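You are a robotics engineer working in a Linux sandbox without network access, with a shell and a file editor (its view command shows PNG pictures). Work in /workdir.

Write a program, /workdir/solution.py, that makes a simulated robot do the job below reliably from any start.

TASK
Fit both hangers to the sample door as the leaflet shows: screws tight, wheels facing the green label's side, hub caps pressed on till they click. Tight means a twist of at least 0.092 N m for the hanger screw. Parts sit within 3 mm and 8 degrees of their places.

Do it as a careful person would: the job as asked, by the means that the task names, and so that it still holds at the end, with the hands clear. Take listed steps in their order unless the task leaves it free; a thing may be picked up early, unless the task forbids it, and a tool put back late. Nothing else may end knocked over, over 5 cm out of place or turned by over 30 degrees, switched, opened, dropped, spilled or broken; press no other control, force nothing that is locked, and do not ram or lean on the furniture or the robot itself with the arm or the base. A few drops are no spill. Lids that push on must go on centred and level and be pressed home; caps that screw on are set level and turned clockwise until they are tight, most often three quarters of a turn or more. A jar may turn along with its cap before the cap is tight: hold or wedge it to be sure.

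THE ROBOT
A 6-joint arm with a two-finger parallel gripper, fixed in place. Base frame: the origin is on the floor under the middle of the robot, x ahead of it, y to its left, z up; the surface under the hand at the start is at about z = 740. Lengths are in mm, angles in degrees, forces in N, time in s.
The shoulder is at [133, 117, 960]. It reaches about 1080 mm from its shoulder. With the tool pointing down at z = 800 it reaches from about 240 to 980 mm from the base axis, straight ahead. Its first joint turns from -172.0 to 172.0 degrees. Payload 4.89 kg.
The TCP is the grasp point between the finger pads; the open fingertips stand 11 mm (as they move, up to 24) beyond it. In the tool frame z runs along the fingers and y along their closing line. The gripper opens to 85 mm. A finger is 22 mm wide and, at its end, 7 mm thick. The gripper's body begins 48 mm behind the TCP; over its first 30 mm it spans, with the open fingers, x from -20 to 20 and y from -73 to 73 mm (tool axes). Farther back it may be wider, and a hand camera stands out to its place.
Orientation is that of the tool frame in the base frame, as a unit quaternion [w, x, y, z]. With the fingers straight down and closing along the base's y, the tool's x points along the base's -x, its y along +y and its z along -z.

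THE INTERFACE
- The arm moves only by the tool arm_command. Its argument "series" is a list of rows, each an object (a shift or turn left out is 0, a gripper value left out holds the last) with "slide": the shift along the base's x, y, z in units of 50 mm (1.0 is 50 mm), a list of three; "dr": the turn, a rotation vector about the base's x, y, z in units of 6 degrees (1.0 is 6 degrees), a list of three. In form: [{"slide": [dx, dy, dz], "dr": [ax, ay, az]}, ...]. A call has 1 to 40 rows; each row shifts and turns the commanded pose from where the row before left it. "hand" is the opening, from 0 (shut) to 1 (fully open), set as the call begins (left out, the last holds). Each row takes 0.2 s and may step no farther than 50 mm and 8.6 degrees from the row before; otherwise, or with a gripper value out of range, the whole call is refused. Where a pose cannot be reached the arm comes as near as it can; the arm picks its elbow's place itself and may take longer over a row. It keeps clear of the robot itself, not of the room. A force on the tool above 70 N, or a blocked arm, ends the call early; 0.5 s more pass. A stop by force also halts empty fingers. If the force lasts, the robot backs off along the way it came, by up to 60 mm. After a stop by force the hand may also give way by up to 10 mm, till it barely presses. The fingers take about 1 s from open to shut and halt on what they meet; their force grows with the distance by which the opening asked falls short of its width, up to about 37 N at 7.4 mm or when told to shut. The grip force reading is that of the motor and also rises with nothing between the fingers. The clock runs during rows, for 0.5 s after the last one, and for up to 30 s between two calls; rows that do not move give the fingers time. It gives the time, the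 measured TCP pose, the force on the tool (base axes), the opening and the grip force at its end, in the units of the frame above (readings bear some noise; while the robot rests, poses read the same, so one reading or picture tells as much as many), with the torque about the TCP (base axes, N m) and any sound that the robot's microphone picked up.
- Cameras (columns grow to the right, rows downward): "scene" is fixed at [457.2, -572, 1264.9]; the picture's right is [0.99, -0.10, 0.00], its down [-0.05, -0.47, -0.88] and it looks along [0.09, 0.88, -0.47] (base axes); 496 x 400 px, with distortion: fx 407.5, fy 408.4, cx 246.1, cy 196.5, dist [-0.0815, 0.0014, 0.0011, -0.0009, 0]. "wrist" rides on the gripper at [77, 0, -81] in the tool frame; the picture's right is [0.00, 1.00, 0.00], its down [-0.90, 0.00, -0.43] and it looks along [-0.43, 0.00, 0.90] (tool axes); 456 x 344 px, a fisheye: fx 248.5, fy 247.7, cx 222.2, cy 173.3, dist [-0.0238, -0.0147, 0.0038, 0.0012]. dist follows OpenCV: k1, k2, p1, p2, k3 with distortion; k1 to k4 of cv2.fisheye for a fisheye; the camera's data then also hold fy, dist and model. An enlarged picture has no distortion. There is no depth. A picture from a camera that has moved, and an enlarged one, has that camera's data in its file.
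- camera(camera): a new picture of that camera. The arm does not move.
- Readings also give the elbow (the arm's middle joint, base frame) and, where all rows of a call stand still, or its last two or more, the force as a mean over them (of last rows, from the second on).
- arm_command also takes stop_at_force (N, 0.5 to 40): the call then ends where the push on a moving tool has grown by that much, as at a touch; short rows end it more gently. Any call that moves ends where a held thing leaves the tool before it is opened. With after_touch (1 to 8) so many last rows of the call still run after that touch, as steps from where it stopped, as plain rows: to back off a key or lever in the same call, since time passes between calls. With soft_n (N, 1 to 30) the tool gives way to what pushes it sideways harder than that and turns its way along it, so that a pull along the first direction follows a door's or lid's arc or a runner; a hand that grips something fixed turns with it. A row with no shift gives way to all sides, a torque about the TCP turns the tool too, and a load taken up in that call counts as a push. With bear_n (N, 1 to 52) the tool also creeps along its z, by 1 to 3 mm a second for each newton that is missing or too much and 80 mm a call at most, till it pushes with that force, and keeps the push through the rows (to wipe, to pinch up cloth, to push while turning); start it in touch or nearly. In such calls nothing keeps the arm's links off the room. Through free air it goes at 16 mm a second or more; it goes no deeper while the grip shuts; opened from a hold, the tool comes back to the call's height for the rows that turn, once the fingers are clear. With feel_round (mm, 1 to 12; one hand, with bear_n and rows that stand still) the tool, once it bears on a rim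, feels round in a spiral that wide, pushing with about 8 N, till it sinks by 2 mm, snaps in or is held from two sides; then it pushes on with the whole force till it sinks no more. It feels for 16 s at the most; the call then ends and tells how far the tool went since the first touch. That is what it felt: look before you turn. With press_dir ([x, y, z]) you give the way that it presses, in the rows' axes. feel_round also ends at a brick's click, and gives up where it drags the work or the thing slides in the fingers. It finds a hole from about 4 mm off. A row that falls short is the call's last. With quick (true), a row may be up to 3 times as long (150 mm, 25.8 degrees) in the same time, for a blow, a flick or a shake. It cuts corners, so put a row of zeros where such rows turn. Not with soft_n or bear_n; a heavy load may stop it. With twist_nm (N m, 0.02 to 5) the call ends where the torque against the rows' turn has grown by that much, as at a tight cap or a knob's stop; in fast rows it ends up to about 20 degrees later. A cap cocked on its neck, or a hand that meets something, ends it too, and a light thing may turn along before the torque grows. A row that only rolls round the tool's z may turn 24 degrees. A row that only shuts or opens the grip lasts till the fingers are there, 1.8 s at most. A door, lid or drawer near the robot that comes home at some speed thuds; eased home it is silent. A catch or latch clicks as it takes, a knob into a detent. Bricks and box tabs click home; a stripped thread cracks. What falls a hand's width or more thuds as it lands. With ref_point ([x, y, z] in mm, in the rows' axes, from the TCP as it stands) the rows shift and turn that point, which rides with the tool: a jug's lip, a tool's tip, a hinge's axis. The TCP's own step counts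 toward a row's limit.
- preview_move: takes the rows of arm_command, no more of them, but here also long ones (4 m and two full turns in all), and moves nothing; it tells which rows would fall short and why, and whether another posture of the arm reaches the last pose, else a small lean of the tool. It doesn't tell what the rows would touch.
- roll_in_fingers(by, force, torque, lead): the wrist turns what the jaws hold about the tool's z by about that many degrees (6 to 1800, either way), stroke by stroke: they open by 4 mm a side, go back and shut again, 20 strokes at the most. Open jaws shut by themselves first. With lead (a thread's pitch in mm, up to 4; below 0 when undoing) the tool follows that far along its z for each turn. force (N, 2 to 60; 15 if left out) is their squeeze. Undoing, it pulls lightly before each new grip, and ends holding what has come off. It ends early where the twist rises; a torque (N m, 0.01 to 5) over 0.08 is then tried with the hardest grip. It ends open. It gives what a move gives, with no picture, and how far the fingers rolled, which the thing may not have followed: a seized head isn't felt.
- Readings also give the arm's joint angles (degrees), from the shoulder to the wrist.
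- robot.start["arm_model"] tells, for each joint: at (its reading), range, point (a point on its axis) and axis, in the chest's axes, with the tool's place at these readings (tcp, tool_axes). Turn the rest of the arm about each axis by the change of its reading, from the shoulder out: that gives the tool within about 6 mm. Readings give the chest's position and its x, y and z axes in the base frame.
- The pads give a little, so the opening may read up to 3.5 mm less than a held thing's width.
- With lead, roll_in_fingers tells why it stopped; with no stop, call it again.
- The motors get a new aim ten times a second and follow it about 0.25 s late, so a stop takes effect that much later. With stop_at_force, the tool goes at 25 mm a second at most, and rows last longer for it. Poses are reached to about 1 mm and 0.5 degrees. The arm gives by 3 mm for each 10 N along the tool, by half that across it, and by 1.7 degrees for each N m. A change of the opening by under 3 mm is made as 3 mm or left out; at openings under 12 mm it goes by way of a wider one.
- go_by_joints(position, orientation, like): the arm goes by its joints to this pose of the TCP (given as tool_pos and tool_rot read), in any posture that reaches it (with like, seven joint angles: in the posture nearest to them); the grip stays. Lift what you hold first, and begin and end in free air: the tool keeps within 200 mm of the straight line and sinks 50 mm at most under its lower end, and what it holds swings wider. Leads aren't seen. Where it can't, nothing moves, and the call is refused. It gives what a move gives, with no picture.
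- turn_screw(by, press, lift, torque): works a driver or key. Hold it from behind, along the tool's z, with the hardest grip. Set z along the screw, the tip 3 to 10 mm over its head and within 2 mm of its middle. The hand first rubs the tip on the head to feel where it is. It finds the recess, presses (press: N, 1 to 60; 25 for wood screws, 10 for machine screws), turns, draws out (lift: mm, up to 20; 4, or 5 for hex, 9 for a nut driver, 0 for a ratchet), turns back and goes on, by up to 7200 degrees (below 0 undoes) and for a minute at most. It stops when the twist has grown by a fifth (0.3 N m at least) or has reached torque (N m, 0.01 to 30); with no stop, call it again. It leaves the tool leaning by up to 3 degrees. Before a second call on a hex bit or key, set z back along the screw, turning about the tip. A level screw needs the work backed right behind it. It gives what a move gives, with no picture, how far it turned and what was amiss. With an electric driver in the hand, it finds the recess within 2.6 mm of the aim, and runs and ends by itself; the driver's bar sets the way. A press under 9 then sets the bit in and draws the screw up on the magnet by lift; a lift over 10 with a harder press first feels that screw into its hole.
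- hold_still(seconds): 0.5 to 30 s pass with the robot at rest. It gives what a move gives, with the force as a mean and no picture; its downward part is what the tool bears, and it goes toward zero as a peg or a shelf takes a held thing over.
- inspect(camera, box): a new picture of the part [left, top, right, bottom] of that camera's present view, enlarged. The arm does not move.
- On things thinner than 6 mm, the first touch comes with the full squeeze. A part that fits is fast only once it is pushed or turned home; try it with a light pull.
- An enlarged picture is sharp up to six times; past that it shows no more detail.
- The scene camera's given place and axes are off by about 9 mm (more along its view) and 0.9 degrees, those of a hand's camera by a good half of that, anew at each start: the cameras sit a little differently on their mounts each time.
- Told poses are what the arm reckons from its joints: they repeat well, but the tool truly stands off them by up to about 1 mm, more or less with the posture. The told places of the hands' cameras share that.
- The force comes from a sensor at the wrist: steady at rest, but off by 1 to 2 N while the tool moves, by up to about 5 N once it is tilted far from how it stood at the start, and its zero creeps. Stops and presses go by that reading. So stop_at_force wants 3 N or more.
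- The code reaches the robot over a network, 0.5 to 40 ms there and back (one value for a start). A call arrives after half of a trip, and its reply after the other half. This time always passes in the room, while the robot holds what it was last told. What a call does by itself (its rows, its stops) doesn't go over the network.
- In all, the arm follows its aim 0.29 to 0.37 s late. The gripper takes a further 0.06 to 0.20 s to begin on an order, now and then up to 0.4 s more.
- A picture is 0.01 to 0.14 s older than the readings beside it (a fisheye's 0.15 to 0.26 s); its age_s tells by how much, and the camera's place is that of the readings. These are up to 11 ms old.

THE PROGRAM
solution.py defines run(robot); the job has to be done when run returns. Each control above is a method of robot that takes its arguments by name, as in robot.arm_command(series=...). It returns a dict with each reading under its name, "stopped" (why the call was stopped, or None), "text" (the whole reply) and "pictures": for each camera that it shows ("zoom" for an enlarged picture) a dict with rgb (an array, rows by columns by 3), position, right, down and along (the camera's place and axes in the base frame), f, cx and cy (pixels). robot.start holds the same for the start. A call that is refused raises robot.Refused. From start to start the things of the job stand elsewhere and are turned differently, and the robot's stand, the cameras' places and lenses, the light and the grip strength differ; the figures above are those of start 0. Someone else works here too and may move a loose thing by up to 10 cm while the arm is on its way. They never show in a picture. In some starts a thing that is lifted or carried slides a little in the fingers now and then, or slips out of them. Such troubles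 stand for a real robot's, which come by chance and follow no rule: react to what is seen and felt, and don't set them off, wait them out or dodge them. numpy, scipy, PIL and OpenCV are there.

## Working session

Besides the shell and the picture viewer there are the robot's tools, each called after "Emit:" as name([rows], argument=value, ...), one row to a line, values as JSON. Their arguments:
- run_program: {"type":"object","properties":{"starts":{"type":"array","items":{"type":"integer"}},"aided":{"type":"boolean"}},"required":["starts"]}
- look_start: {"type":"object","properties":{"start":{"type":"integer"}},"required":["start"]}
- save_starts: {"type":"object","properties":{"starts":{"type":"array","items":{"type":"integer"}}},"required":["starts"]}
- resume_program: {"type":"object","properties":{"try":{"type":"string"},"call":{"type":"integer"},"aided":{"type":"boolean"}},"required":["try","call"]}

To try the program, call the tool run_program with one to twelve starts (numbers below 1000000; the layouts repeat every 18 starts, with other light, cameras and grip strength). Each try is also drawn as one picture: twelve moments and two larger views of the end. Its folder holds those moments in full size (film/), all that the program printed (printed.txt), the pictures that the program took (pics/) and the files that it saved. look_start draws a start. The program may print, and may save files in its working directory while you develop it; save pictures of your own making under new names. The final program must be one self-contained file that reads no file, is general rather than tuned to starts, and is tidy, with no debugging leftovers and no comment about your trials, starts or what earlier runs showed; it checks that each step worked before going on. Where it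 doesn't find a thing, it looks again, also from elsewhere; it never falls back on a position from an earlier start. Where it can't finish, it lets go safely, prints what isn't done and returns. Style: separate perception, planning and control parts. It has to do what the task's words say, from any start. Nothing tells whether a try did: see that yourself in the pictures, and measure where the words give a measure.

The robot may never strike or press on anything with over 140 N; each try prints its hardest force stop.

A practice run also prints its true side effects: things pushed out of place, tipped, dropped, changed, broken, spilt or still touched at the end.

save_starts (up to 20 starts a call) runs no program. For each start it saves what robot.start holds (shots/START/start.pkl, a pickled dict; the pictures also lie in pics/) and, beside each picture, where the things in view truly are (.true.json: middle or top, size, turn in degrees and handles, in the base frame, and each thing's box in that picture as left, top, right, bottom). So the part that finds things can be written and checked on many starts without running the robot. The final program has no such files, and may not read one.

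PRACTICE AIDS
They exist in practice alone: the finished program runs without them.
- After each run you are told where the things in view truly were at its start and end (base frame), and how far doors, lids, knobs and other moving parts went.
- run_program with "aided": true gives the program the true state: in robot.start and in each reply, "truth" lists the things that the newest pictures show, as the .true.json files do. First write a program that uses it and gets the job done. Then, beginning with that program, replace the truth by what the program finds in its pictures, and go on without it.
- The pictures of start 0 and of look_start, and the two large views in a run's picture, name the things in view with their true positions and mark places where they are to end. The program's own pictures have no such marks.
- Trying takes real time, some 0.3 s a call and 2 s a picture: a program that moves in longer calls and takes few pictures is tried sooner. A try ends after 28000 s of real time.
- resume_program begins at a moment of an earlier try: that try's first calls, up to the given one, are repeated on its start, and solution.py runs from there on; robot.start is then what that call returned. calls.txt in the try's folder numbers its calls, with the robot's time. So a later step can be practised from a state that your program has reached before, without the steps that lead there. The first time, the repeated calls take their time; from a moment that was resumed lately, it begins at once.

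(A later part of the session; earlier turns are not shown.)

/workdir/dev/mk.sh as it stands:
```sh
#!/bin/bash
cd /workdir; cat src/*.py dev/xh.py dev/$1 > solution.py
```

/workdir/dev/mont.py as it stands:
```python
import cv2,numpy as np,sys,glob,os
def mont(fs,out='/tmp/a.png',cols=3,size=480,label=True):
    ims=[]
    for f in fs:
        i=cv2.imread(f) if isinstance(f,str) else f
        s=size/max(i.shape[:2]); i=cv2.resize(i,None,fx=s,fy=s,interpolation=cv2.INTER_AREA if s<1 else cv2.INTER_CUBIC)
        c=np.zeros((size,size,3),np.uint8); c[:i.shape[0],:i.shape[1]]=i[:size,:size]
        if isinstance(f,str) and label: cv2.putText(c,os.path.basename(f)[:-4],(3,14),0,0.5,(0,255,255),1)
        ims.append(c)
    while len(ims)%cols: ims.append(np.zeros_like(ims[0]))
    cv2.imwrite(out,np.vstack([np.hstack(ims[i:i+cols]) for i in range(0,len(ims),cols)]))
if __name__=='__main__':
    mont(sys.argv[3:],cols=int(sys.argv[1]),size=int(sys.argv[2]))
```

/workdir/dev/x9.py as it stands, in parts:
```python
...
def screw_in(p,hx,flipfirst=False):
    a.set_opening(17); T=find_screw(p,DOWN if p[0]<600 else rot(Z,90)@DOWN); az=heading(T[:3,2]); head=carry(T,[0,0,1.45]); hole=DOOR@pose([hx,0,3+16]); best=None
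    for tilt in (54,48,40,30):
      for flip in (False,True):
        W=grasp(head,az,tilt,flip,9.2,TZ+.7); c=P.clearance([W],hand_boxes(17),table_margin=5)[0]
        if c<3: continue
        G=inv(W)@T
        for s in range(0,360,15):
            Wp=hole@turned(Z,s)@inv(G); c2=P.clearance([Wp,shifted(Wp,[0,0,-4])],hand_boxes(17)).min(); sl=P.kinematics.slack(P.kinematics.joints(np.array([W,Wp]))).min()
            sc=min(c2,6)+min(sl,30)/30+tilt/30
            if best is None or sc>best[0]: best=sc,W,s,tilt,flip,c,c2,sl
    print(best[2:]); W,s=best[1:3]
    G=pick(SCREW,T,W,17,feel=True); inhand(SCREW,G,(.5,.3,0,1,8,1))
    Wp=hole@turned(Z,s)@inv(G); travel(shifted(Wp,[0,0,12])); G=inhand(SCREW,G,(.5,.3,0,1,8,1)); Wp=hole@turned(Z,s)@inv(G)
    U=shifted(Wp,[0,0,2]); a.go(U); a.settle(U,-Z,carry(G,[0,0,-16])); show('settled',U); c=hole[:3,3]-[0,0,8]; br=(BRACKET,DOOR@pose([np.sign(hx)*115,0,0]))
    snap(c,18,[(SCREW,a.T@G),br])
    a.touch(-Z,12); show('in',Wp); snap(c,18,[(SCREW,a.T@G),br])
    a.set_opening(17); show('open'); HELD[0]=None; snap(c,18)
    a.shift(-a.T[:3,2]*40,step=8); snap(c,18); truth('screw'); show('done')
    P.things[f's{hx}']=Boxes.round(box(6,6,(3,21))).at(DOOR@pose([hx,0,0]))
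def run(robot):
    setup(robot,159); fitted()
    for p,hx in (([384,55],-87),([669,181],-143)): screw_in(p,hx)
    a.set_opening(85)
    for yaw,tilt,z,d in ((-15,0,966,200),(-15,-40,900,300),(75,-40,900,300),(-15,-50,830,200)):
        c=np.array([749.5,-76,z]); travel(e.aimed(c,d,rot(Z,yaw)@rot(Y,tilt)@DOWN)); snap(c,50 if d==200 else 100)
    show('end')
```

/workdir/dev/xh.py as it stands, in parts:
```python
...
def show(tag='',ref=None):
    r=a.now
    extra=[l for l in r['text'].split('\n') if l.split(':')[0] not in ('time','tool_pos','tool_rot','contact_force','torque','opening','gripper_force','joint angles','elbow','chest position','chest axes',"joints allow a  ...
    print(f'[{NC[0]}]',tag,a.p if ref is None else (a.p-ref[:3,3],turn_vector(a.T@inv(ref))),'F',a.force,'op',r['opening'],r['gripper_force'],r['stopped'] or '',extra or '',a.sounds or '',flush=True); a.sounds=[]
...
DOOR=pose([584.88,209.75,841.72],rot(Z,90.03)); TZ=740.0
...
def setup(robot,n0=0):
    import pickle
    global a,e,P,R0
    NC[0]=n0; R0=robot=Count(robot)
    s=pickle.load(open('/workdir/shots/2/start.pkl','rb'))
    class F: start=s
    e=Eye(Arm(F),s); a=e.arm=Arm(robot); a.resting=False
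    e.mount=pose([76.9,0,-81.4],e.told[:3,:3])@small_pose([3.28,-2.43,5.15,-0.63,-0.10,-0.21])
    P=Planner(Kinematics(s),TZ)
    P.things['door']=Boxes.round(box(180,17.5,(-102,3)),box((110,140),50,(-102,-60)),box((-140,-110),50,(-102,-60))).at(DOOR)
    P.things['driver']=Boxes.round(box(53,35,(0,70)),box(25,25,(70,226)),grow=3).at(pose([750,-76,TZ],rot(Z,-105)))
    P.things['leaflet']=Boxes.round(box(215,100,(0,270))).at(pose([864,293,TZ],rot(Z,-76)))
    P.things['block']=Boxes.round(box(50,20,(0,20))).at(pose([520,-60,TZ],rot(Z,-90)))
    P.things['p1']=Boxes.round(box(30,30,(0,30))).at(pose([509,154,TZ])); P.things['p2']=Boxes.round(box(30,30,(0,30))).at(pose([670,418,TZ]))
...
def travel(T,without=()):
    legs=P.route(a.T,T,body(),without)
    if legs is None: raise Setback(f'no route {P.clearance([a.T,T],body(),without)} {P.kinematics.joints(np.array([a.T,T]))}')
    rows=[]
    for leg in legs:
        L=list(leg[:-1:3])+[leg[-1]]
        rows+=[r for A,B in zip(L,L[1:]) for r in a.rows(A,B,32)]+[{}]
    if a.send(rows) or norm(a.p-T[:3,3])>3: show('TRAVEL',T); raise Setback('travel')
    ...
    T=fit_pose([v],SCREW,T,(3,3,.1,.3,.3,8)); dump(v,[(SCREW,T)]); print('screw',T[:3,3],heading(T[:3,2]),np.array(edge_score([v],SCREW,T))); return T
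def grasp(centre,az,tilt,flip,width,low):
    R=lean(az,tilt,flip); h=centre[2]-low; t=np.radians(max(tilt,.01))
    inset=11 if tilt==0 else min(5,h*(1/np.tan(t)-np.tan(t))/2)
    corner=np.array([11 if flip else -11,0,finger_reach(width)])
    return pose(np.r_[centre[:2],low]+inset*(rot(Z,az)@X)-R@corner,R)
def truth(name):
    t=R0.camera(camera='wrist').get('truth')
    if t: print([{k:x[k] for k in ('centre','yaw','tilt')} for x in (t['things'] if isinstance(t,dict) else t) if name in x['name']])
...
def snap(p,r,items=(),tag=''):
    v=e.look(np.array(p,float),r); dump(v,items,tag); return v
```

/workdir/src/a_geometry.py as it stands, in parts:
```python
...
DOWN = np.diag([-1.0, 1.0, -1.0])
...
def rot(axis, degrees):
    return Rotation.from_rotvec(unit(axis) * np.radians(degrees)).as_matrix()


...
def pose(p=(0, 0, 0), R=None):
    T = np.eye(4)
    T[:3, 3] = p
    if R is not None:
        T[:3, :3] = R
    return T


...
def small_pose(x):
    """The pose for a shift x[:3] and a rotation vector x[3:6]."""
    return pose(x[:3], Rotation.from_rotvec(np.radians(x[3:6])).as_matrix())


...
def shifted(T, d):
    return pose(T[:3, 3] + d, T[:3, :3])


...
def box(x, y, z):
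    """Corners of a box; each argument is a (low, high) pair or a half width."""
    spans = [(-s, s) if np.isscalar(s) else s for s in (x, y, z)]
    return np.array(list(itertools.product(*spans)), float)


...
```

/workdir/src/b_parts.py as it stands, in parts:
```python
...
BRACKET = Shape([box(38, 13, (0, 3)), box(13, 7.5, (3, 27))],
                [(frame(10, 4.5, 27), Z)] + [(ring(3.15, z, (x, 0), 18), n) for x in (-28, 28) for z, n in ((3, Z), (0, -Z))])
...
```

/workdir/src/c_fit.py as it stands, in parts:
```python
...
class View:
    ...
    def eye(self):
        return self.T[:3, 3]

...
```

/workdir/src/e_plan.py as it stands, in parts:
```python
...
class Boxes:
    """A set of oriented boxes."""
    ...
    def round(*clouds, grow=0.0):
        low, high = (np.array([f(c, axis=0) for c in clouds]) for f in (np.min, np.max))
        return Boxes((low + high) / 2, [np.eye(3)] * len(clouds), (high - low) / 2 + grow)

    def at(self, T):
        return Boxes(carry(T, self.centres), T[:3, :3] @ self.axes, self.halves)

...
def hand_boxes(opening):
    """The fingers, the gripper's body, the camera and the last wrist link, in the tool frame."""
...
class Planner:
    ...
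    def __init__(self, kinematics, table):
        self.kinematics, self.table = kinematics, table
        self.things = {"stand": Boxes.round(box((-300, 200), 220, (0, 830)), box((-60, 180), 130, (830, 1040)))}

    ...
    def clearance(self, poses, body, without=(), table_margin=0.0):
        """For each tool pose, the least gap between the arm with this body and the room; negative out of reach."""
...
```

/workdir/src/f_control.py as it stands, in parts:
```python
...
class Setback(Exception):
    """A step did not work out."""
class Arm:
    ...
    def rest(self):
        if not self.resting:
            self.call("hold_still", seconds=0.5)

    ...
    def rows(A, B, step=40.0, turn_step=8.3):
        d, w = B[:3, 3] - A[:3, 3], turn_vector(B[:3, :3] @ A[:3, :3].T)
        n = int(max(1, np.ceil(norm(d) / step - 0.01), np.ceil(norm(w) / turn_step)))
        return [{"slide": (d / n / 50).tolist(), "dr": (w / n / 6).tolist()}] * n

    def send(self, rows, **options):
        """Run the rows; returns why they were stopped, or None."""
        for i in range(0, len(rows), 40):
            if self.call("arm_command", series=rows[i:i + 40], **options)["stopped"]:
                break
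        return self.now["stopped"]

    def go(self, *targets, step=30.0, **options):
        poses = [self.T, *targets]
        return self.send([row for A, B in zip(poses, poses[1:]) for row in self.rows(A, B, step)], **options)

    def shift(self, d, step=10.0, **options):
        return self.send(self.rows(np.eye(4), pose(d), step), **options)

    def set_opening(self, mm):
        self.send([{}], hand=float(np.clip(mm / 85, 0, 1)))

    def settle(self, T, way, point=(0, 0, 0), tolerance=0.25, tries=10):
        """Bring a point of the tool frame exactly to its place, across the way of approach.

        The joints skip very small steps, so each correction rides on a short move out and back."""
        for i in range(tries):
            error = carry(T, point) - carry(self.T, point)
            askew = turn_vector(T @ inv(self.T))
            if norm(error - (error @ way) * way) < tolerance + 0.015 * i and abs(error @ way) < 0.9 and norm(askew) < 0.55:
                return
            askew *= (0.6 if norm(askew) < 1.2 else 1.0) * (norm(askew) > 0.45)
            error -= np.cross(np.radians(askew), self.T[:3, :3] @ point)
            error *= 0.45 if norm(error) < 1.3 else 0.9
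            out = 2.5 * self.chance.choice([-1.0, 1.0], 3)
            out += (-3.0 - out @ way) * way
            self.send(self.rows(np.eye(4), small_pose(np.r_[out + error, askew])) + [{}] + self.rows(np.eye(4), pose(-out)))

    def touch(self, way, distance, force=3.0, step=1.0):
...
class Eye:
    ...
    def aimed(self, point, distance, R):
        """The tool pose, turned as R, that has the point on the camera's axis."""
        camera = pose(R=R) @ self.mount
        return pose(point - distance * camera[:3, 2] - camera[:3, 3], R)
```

View /tmp/a.png

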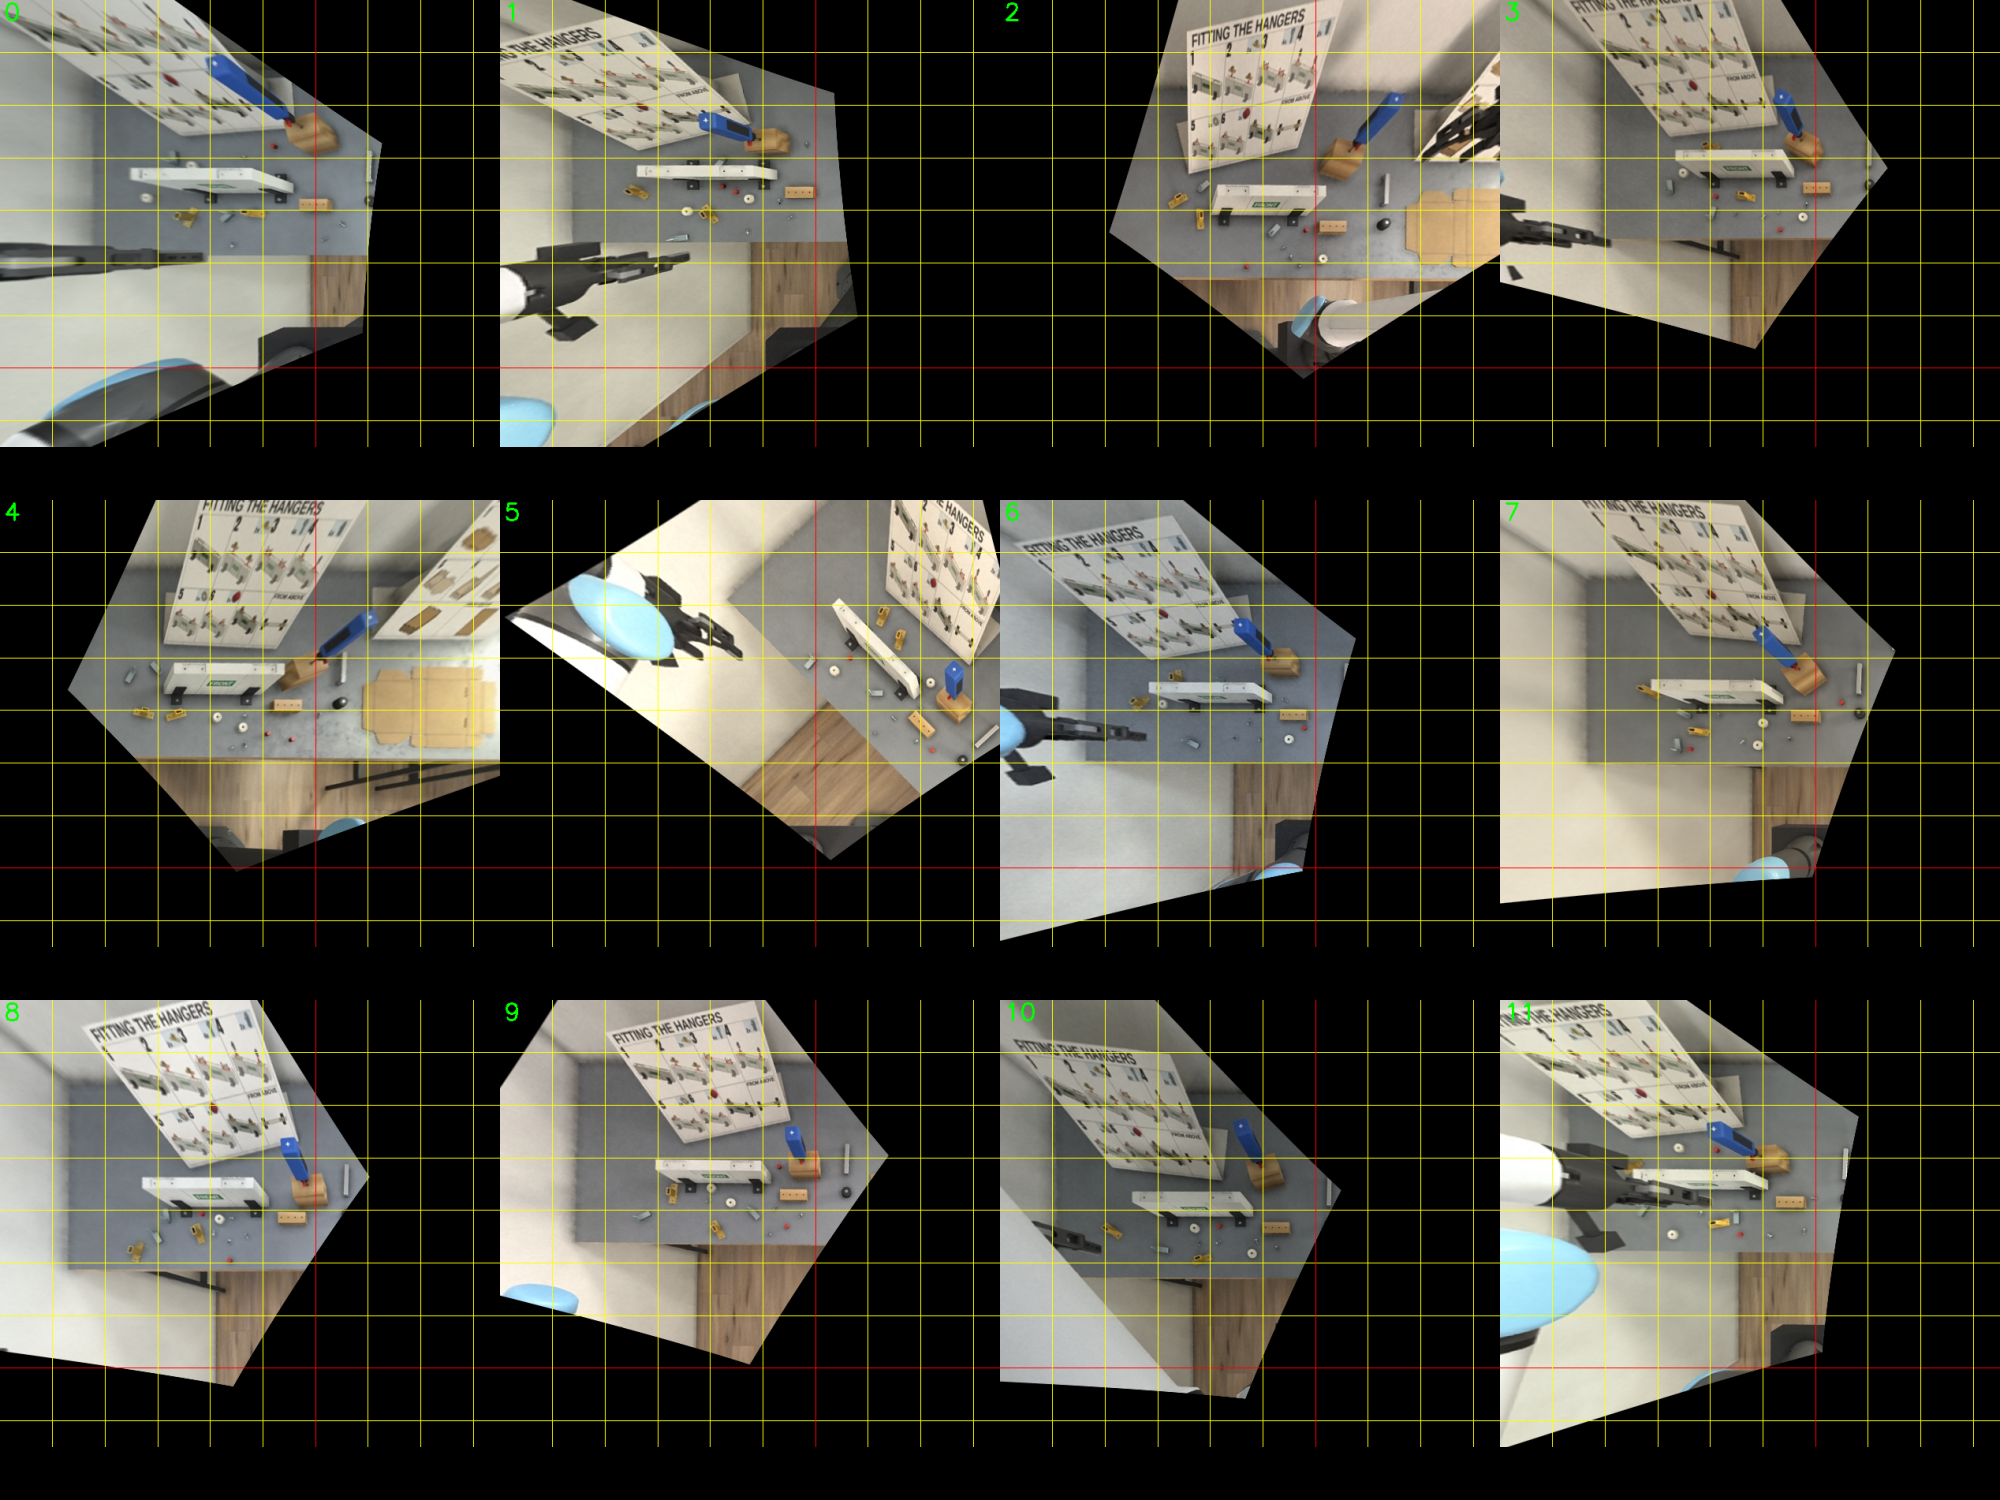

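```bash
cd /workdir && python3 - <<'E'
p='/workdir/src/e_plan.py'; s=open(p).read()
s=s.replace("box((-300, 200), 220, (0, 830)), box((-60, 180), 130, (830, 1040))","box((-300, 175), 200, (0, 810)), box((-30, 150), 90, (810, 1040))")
open(p,'w').write(s)
p='/workdir/dev/xh.py'; s=open(p).read()
s=s.replace("def grasp(centre,az,tilt,flip,width,low):","def grasp(centre,az,tilt,flip,width,low,flat=11):").replace("inset=11 if","inset=flat if")
s=s.replace("return pose(np.r_[centre[:2],low]+inset*(rot(Z,az)@X)-R@corner,R)","return pose(np.r_[centre[:2],low]+inset*(rot(Z,az)@X)-R@corner,R)")
open(p,'w').write(s)
p='/workdir/dev/x9.py'; s=open(p).read()
s=s.replace("for tilt in (54,48,40,30):","for tilt in (54,48,40,0):").replace("9.2,TZ+.7);","9.2,TZ+.7,18.5);").replace("if c<3: continue","print(tilt,flip,round(c,1),end='; ')\n        if c<3: continue")
open(p,'w').write(s)
E
dev/mk.sh x9.py
```

```text
(no output)
```

Emit:
resume_program(try="runs/021_start2", call=159, aided=true)

```text
start 2: the program crashed; ended at 247 s after 44 calls; force stops 3, the hardest at 78 N; side effects: none; picture: runs/023_start2/film.png
truly, at the start (base frame, mm): hanger bracket middle [555.0, 429.0, 753.0], turned 4.0 degrees; axle post middle [670.0, 418.0, 755.0], turned 43.0 degrees; nylon wheel middle [405.0, -31.0, 745.0], turned 131.0 degrees; hanger bracket middle [620.0, 513.0, 753.0], turned -60.0 degrees; axle post middle [509.0, 154.0, 755.0], turned 47.0 degrees; hanger screw middle [384.0, 55.0, 743.0], turned 45.0 degrees; hanger screw middle [409.0, 87.0, 743.0], turned 139.0 degrees; hub cap middle [513.0, 31.0, 745.0], turned -68.0 degrees; hanger screw middle [449.0, 111.0, 744.0], turned -75.0 degrees; hub cap middle [376.0, 253.0, 745.0], turned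 -39.0 degrees; electric cross screwdriver middle [749.0, -76.0, 899.0], turned -105.0 degrees; screw block middle [520.0, -60.0, 750.0], turned -90.0 degrees; way bar (green end pushed in: it drives in; red: o middle [744.0, -74.0, 848.0], slid to 5.0 (shut -5.0, open 5.0); rubber door stop middle [535.0, -260.0, 750.0], turned -90.0 degrees; tool block middle [750.0, -76.0, 775.0], turned -105.0 degrees; pull handle middle [660.0, -260.0, 750.0], turned -2.0 degrees
truly, at the end (base frame, mm): hanger bracket middle [585.0, 95.0, 855.0], turned -90.0 degrees; axle post middle [670.0, 418.0, 755.0], turned 43.0 degrees; nylon wheel middle [405.0, -31.0, 745.0], turned 131.0 degrees; hanger bracket middle [585.0, 325.0, 855.0], turned -90.0 degrees; axle post middle [509.0, 154.0, 755.0], turned 47.0 degrees; nylon wheel middle [626.0, 236.0, 745.0], turned -80.0 degrees; hanger screw middle [585.0, 123.0, 851.0], turned -72.0 degrees; hanger screw middle [585.0, 297.0, 851.0], turned -76.0 degrees; hub cap middle [513.0, 31.0, 745.0], turned -68.0 degrees; hanger screw middle [585.0, 353.0, 851.0], turned 121.0 degrees; hanger screw middle [669.0, 181.0, 743.0], turned -119.0 degrees; hub cap middle [376.0, 253.0, 745.0], turned -39.0 degrees; hanger leaflet middle [864.0, 293.0, 873.0], turned -76.0 degrees; tool block middle [750.0, -76.0, 775.0], turned -105.0 degrees; electric cross screwdriver middle [749.0, -76.0, 899.0], turned -105.0 degrees; screw block middle [520.0, -60.0, 750.0], turned -90.0 degrees
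truly, parts that move: way bar (green end pushed in: it drives in; red: o slides from -5 (shut) to 5 (open) mm: 5 at the start, 5 to 5 on the way, 5 at the end
screw [378.55  56.27 744.19] 165.4555029330908 [ 0.64 82.37]
54 False -99.0; 54 True -99.0; 48 False -99.0; 48 True -99.0; 40 False -99.0; 40 True -99.0; 0 False -99.0; 0 True 5.8; (0, 0, True, np.float64(5.771270291281894), np.float64(0.9999085216492674), np.float64(6.724730695153653))
[168] table (array([ 0.1 , -0.31, -0.79]), array([-0.34,  0.04,  0.18])) F [-0.34 -0.5   0.14] op 16.8 0.1   
[170] grip (array([ 0.1 , -0.31,  0.31]), array([-0.34,  0.04,  0.18])) F [-0.62 -0.53 -0.28] op 8.9 32.7   
inhand shift [-0.02  0.13 -0.01] turn [-0.1   0.4  -0.66] [ 0.71 66.88]
inhand shift [-0.01  0.18 -0.  ] turn [-0.14  0.6  -0.87] [ 0.71 66.87]
[187] settled (array([0.78, 0.04, 5.56]), array([ 0.58, -0.2 ,  0.06])) F [ 0.  -0.3 28.2] op 8.9 32.9  ['stops so far: 3, the hardest at 78 N'] 
[191] in (array([0.78, 0.14, 7.96]), array([ 0.4 , -0.02,  0.11])) F [ 1.14 -1.77  0.88] op 8.9 33.0  ['stops so far: 3, the hardest at 78 N'] 
[193] open [586.1 103.4 879.4] F [ 0.87 -2.24 -0.06] op 16.8 0.0  ['stops so far: 3, the hardest at 78 N'] 
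[{'centre': [585.0, 123.0, 851.0], 'yaw': -72.0, 'tilt': 0}, {'centre': [585.0, 297.0, 851.0], 'yaw': -76.0, 'tilt': 0}, {'centre': [585.0, 353.0, 851.0], 'yaw': 121.0, 'tilt': 0}, {'centre': [669.0, 181.0, 743.0], 'yaw': -119.0, 'tilt': 81}, {'centre': [520.0, -60.0, 750.0], 'yaw': -90.0, 'tilt': 0}, {'centre': [749.0, -76.0, 899.0], 'yaw': -105.0, 'tilt': 0}]
[199] done [586.4  64.2 884.9] F [ 0.52 -1.95 -1.99] op 16.8 0.1  ['stops so far: 3, the hardest at 78 N'] 
screw [674.77 181.23 744.19] 2.2496349296969984 [ 0.6  82.06]
54 False -167.9; 54 True -99.0; 48 False -148.0; 48 True -99.0; 40 False -123.1; 40 True -99.0; 0 False 0.2; 0 True -99.0; Traceback (most recent call last):
  File "<frozen runpy>", line 203, in _run_module_as_main
  File "<frozen runpy>", line 88, in _run_code
  File "solution.py", line 845, in run
    for p,hx in (([384,55],-87),([669,181],-143)): screw_in(p,hx)
                                                   ~~~~~~~~^^^^^^
  File "solution.py", line 834, in screw_in
    print(best[2:]); W,s=best[1:3]
          ~~~~^^^^
TypeError: 'NoneType' object is not subscriptable
```

```bash
cd /workdir/dev; ls ../runs/023_start2/film; python3 mont.py 4 456 ../runs/023_start2/v00[2-7]*.png ../runs/023_start2/film/*0[6-9]*.png
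```

```text
00_190s.png
01_190s.png
02_201s.png
03_201s.png
04_214s.png
05_214s.png
06_226s.png
07_226s.png
08_246s.png
09_246s.png
10_247s.png
11_247s.png
```

View /tmp/a.png

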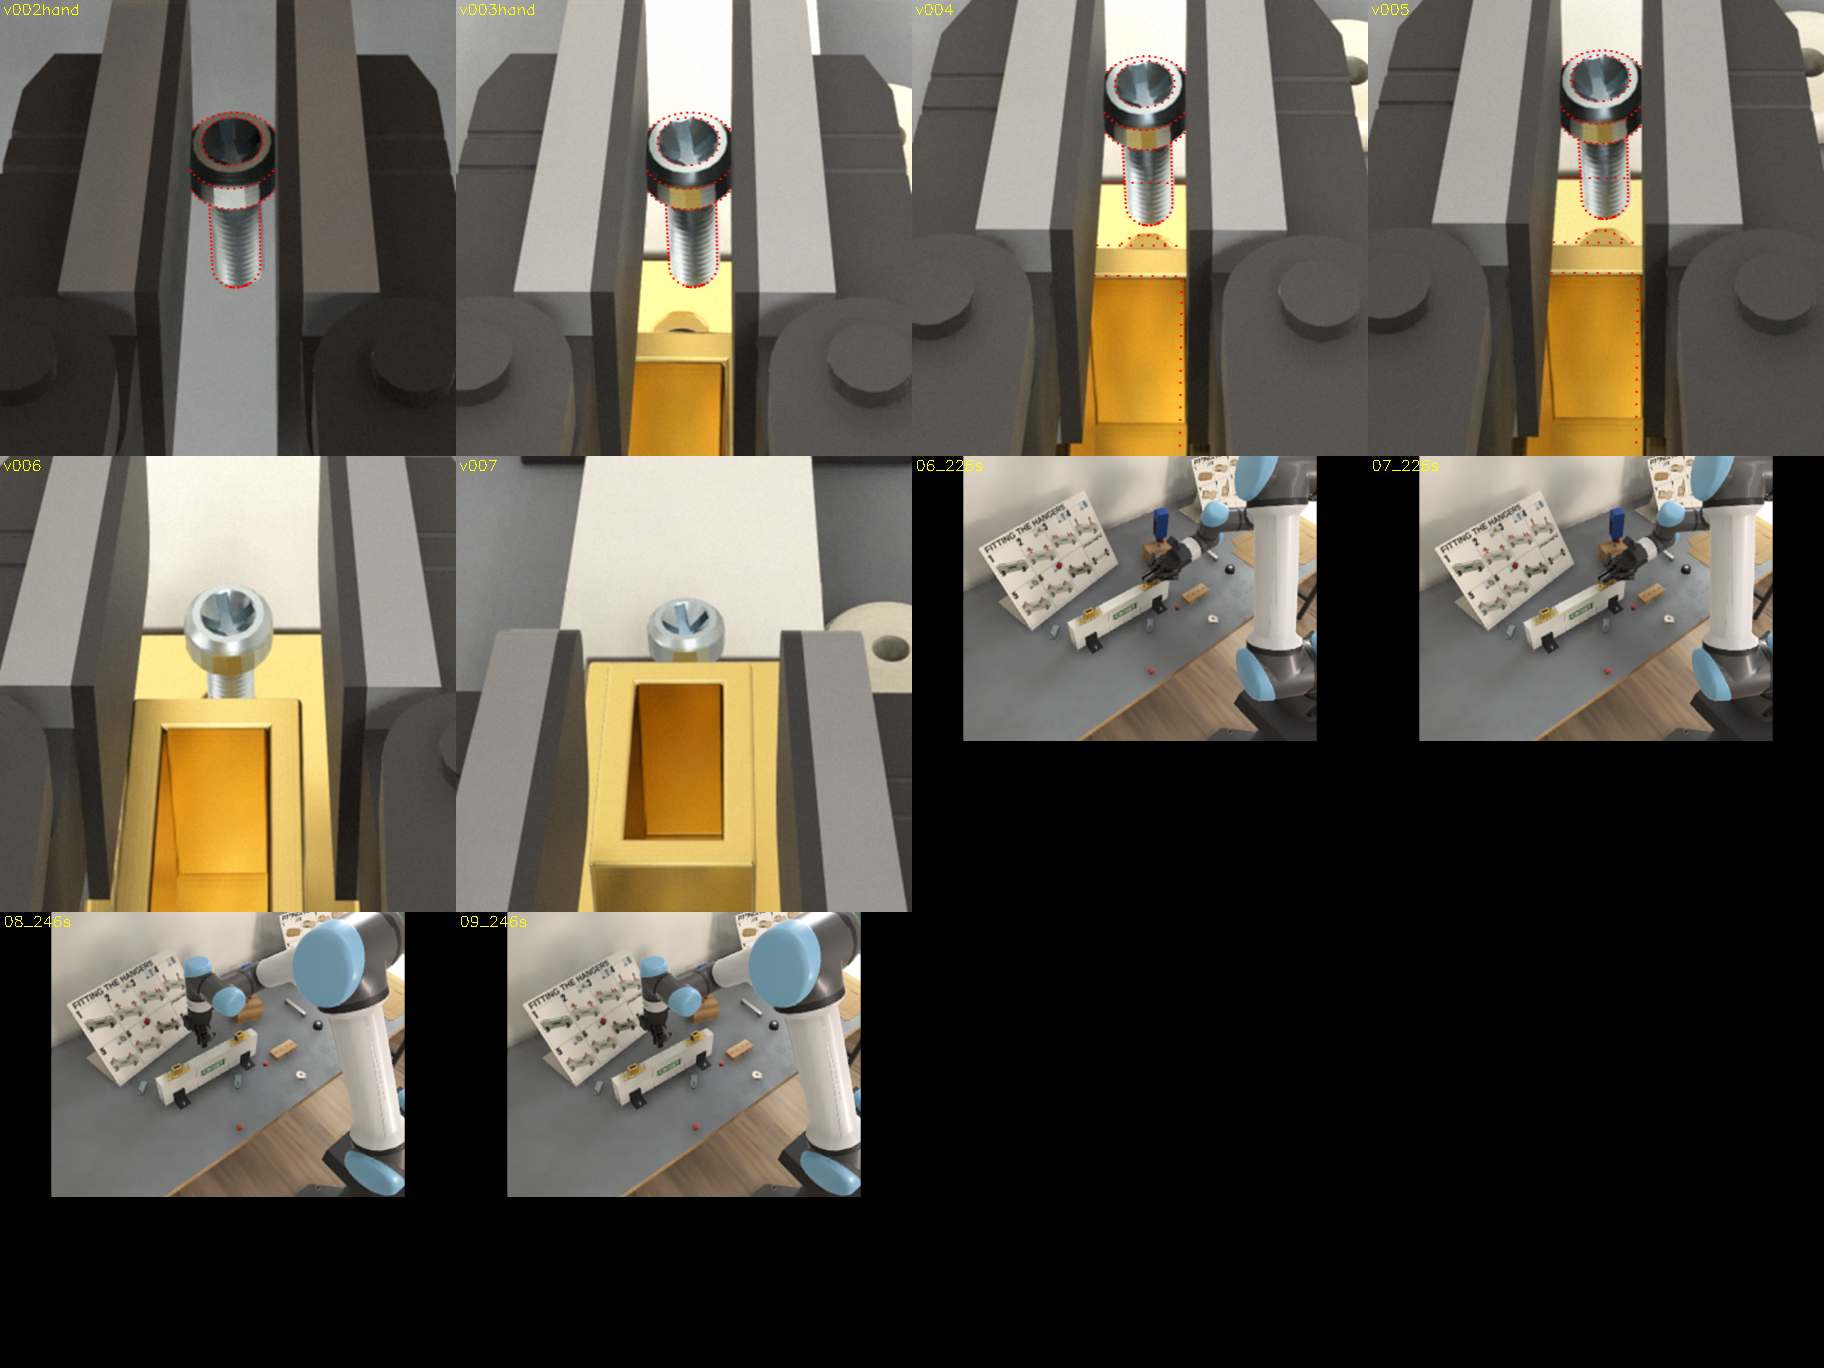

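```bash
cd /workdir && python3 - <<'E'
p='/workdir/dev/xh.py'; s=open(p).read()
s=s.replace("Boxes.round(box(215,100,(0,270))).at(pose([864,293,TZ],rot(Z,-76)))","Boxes.round(box(215,(0,200),(0,290))).at(pose([864,293,TZ],rot(Z,-76))@pose([0,-100,0],rot(X,-20)))")
open(p,'w').write(s)
p='/workdir/dev/x9.py'; s=open(p).read()
s=s.replace("c2=P.clearance([Wp,shifted(Wp,[0,0,-4])],hand_boxes(17)).min();","c2=P.clearance([Wp,shifted(Wp,[0,0,-4])],hand_boxes(17)+hand_boxes(9)).min();")
s=s.replace("setup(robot,159)","setup(robot,199)").replace("(([384,55],-87),([669,181],-143))","(([669,181],-143),)").replace("if c<3:","if c<1.5:")
open(p,'w').write(s)
p='/workdir/src/f_control.py'; s=open(p).read()
s=s.replace('''            self.send(self.rows(np.eye(4), small_pose(np.r_[out + error, askew])) + [{}] + self.rows(np.eye(4), pose(-out)))
''','''            if self.send(self.rows(np.eye(4), small_pose(np.r_[out + error, askew])) + [{}] + self.rows(np.eye(4), pose(-out))):
                raise Setback("the hand met something")
''')
open(p,'w').write(s)
E
dev/mk.sh x9.py
```

```text
(no output)
```

Emit:
resume_program(try="runs/023_start2", call=199, aided=true)

```text
start 2: the program crashed; ended at 247 s after 4 calls; force stops 3, the hardest at 78 N; side effects: none; picture: runs/024_start2/film.png
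truly, at the start (base frame, mm): hanger bracket middle [555.0, 429.0, 753.0], turned 4.0 degrees; axle post middle [670.0, 418.0, 755.0], turned 43.0 degrees; nylon wheel middle [405.0, -31.0, 745.0], turned 131.0 degrees; hanger bracket middle [620.0, 513.0, 753.0], turned -60.0 degrees; axle post middle [509.0, 154.0, 755.0], turned 47.0 degrees; hanger screw middle [384.0, 55.0, 743.0], turned 45.0 degrees; hanger screw middle [409.0, 87.0, 743.0], turned 139.0 degrees; hub cap middle [513.0, 31.0, 745.0], turned -68.0 degrees; hanger screw middle [449.0, 111.0, 744.0], turned -75.0 degrees; hub cap middle [376.0, 253.0, 745.0], turned -39.0 degrees; electric cross screwdriver middle [749.0, -76.0, 899.0], turned -105.0 degrees; screw block middle [520.0, -60.0, 750.0], turned -90.0 degrees; way bar (green end pushed in: it drives in; red: o middle [744.0, -74.0, 848.0], slid to 5.0 (shut -5.0, open 5.0); rubber door stop middle [535.0, -260.0, 750.0], turned -90.0 degrees; tool block middle [750.0, -76.0, 775.0], turned -105.0 degrees; pull handle middle [660.0, -260.0, 750.0], turned -2.0 degrees
truly, at the end (base frame, mm): hanger bracket middle [585.0, 95.0, 855.0], turned -90.0 degrees; axle post middle [670.0, 418.0, 755.0], turned 43.0 degrees; nylon wheel middle [405.0, -31.0, 745.0], turned 131.0 degrees; hanger bracket middle [585.0, 325.0, 855.0], turned -90.0 degrees; axle post middle [509.0, 154.0, 755.0], turned 47.0 degrees; nylon wheel middle [626.0, 236.0, 745.0], turned -80.0 degrees; hanger screw middle [585.0, 123.0, 851.0], turned -72.0 degrees; hanger screw middle [585.0, 297.0, 851.0], turned -76.0 degrees; hub cap middle [513.0, 31.0, 745.0], turned -68.0 degrees; hanger screw middle [585.0, 353.0, 851.0], turned 121.0 degrees; hanger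 screw middle [669.0, 181.0, 743.0], turned -119.0 degrees; hub cap middle [376.0, 253.0, 745.0], turned -39.0 degrees; hanger leaflet middle [864.0, 293.0, 873.0], turned -76.0 degrees; tool block middle [750.0, -76.0, 775.0], turned -105.0 degrees; electric cross screwdriver middle [749.0, -76.0, 899.0], turned -105.0 degrees; screw block middle [520.0, -60.0, 750.0], turned -90.0 degrees
truly, parts that move: way bar (green end pushed in: it drives in; red: o slides from -5 (shut) to 5 (open) mm: 5 at the start, 5 to 5 on the way, 5 at the end
screw [674.87 181.06 744.19] 1.94631338977263 [ 0.58 82.66]
54 False -111.7; 54 True -99.0; 48 False -85.3; 48 True -99.0; 40 False -47.0; 40 True -99.0; 0 False 0.2; 0 True -99.0; Traceback (most recent call last):
  File "<frozen runpy>", line 203, in _run_module_as_main
  File "<frozen runpy>", line 88, in _run_code
  File "solution.py", line 846, in run
    for p,hx in (([669,181],-143),): screw_in(p,hx)
                                     ~~~~~~~~^^^^^^
  File "solution.py", line 835, in screw_in
    print(best[2:]); W,s=best[1:3]
          ~~~~^^^^
TypeError: 'NoneType' object is not subscriptable
```

```bash
cd /workdir && cat > dev/x10.py <<'E'
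def run(robot):
    setup(robot,203)
    for k in (115,-115): P.things[f'b{k}']=Boxes.round(*BRACKET.solids,box(35,6,(3,21))).at(DOOR@pose([k,0,0]))
    a.set_opening(85)
    for yaw,tilt,z,d in ((-15,0,966,200),(-15,-40,880,330),(-105,-40,880,330),(-60,-40,830,220),(-15,20,966,200)):
        c=np.array([749.5,-76,z])
        try: travel(e.aimed(c,d,rot(Z,yaw)@rot(Y,tilt)@DOWN)); snap(c,45 if d<300 else 95)
        except Setback as x: print(x)
    W=pose([749.3,-76,966-15],rot(Z,-15)@DOWN); travel(shifted(W,[0,0,45])); a.go(W,step=8); a.settle(W,-Z); a.set_opening(0); show('grip',W)
    snap(a.p+[0,0,-60],80); a.shift([0,0,20],step=4); a.rest(); show('lift'); a.shift([0,0,130],step=10); show('lift'); snap(a.p+[0,0,-160],60); snap(a.p+[0,0,-200],20)
    v=R0.inspect(camera='scene',box=[220,20,340,140]); truth('screwdriver')
    a.go(shifted(W,[-160,100,150])); snap(a.p+[0,0,-200],20); show('end')
E
dev/mk.sh x10.py
```

```text
(no output)
```

Emit:
resume_program(try="runs/024_start2", call=203, aided=true)

```text
start 2: the program crashed; ended at 298 s after 39 calls; force stops 0; side effects: hg tools power is still touched; picture: runs/025_start2/film.png
truly, at the start (base frame, mm): hanger bracket middle [555.0, 429.0, 753.0], turned 4.0 degrees; axle post middle [670.0, 418.0, 755.0], turned 43.0 degrees; nylon wheel middle [405.0, -31.0, 745.0], turned 131.0 degrees; hanger bracket middle [620.0, 513.0, 753.0], turned -60.0 degrees; axle post middle [509.0, 154.0, 755.0], turned 47.0 degrees; hanger screw middle [384.0, 55.0, 743.0], turned 45.0 degrees; hanger screw middle [409.0, 87.0, 743.0], turned 139.0 degrees; hub cap middle [513.0, 31.0, 745.0], turned -68.0 degrees; hanger screw middle [449.0, 111.0, 744.0], turned -75.0 degrees; hub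 cap middle [376.0, 253.0, 745.0], turned -39.0 degrees; electric cross screwdriver middle [749.0, -76.0, 899.0], turned -105.0 degrees; screw block middle [520.0, -60.0, 750.0], turned -90.0 degrees; way bar (green end pushed in: it drives in; red: o middle [744.0, -74.0, 848.0], slid to 5.0 (shut -5.0, open 5.0); rubber door stop middle [535.0, -260.0, 750.0], turned -90.0 degrees; tool block middle [750.0, -76.0, 775.0], turned -105.0 degrees; pull handle middle [660.0, -260.0, 750.0], turned -2.0 degrees
truly, at the end (base frame, mm): hanger bracket middle [585.0, 95.0, 855.0], turned -90.0 degrees; axle post middle [670.0, 418.0, 755.0], turned 43.0 degrees; nylon wheel middle [405.0, -31.0, 745.0], turned 131.0 degrees; hanger bracket middle [585.0, 325.0, 855.0], turned -90.0 degrees; axle post middle [509.0, 154.0, 755.0], turned 47.0 degrees; nylon wheel middle [626.0, 236.0, 745.0], turned -80.0 degrees; hanger screw middle [585.0, 123.0, 851.0], turned -72.0 degrees; hanger screw middle [585.0, 297.0, 851.0], turned -76.0 degrees; hub cap middle [513.0, 31.0, 745.0], turned -68.0 degrees; hanger screw middle [585.0, 353.0, 851.0], turned 121.0 degrees; hanger screw middle [669.0, 181.0, 743.0], turned -119.0 degrees; hub cap middle [376.0, 253.0, 745.0], turned -39.0 degrees; electric cross screwdriver middle [748.0, -76.0, 1049.0], turned -105.0 degrees; way bar (green end pushed in: it drives in; red: o middle [744.0, -74.0, 998.0], slid to 5.0 (shut -5.0, open 5.0); electric cross screwdriver shaft middle [749.0, -76.0, 945.0], turned to -0.0 degrees (shut 0.0, open 360.0); tool block middle [750.0, -76.0, 775.0], turned -105.0 degrees
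truly, parts that move: way bar (green end pushed in: it drives in; red: o slides from -5 (shut) to 5 (open) mm: 5 at the start, 5 to 5 on the way, 5 at the end; electric cross screwdriver shaft turns from 0 (shut) to 360 (open) degrees: -0 at the start, -0 to -0 on the way, -0 at the end
[232] grip (array([0.2, 0.3, 0.1]), array([-0.13, -0.1 ,  0.07])) F [-0.95 -0.48 -0.14] op 41.9 32.3  ['stops so far: 3, the hardest at 78 N'] 
[236] lift [749.5 -75.6 971.1] F [-1.12 -0.12 -3.45] op 41.9 32.8  ['stops so far: 3, the hardest at 78 N'] 
[237] lift [ 748.9  -75.8 1100.9] F [-1.1 -0.2 -3.8] op 41.9 32.8  ['stops so far: 3, the hardest at 78 N'] 
Traceback (most recent call last):
  File "solution.py", line 831, in run
    v=R0.inspect(camera='scene',box=[220,20,340,140]); truth('screwdriver')
                                                       ~~~~~^^^^^^^^^^^^^^^
  File "solution.py", line 810, in truth
    if t: print([{k:x[k] for k in ('centre','yaw','tilt')} for x in (t['things'] if isinstance(t,dict) else t) if name in x['name']])
                    ~^^^
KeyError: 'yaw'
```

```bash
cd /workdir/dev; sed -i "s/{k:x\[k\] for k/{k:x.get(k) for k/" xh.py; ls ../runs/025_start2/pics | tail -4; python3 mont.py 4 456 ../runs/025_start2/v0*.png $(ls ../runs/025_start2/pics/*zoom.png | tail -1)
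```

```text
278_zoom.json
278_zoom.png
279_wrist.json
279_wrist.png
```

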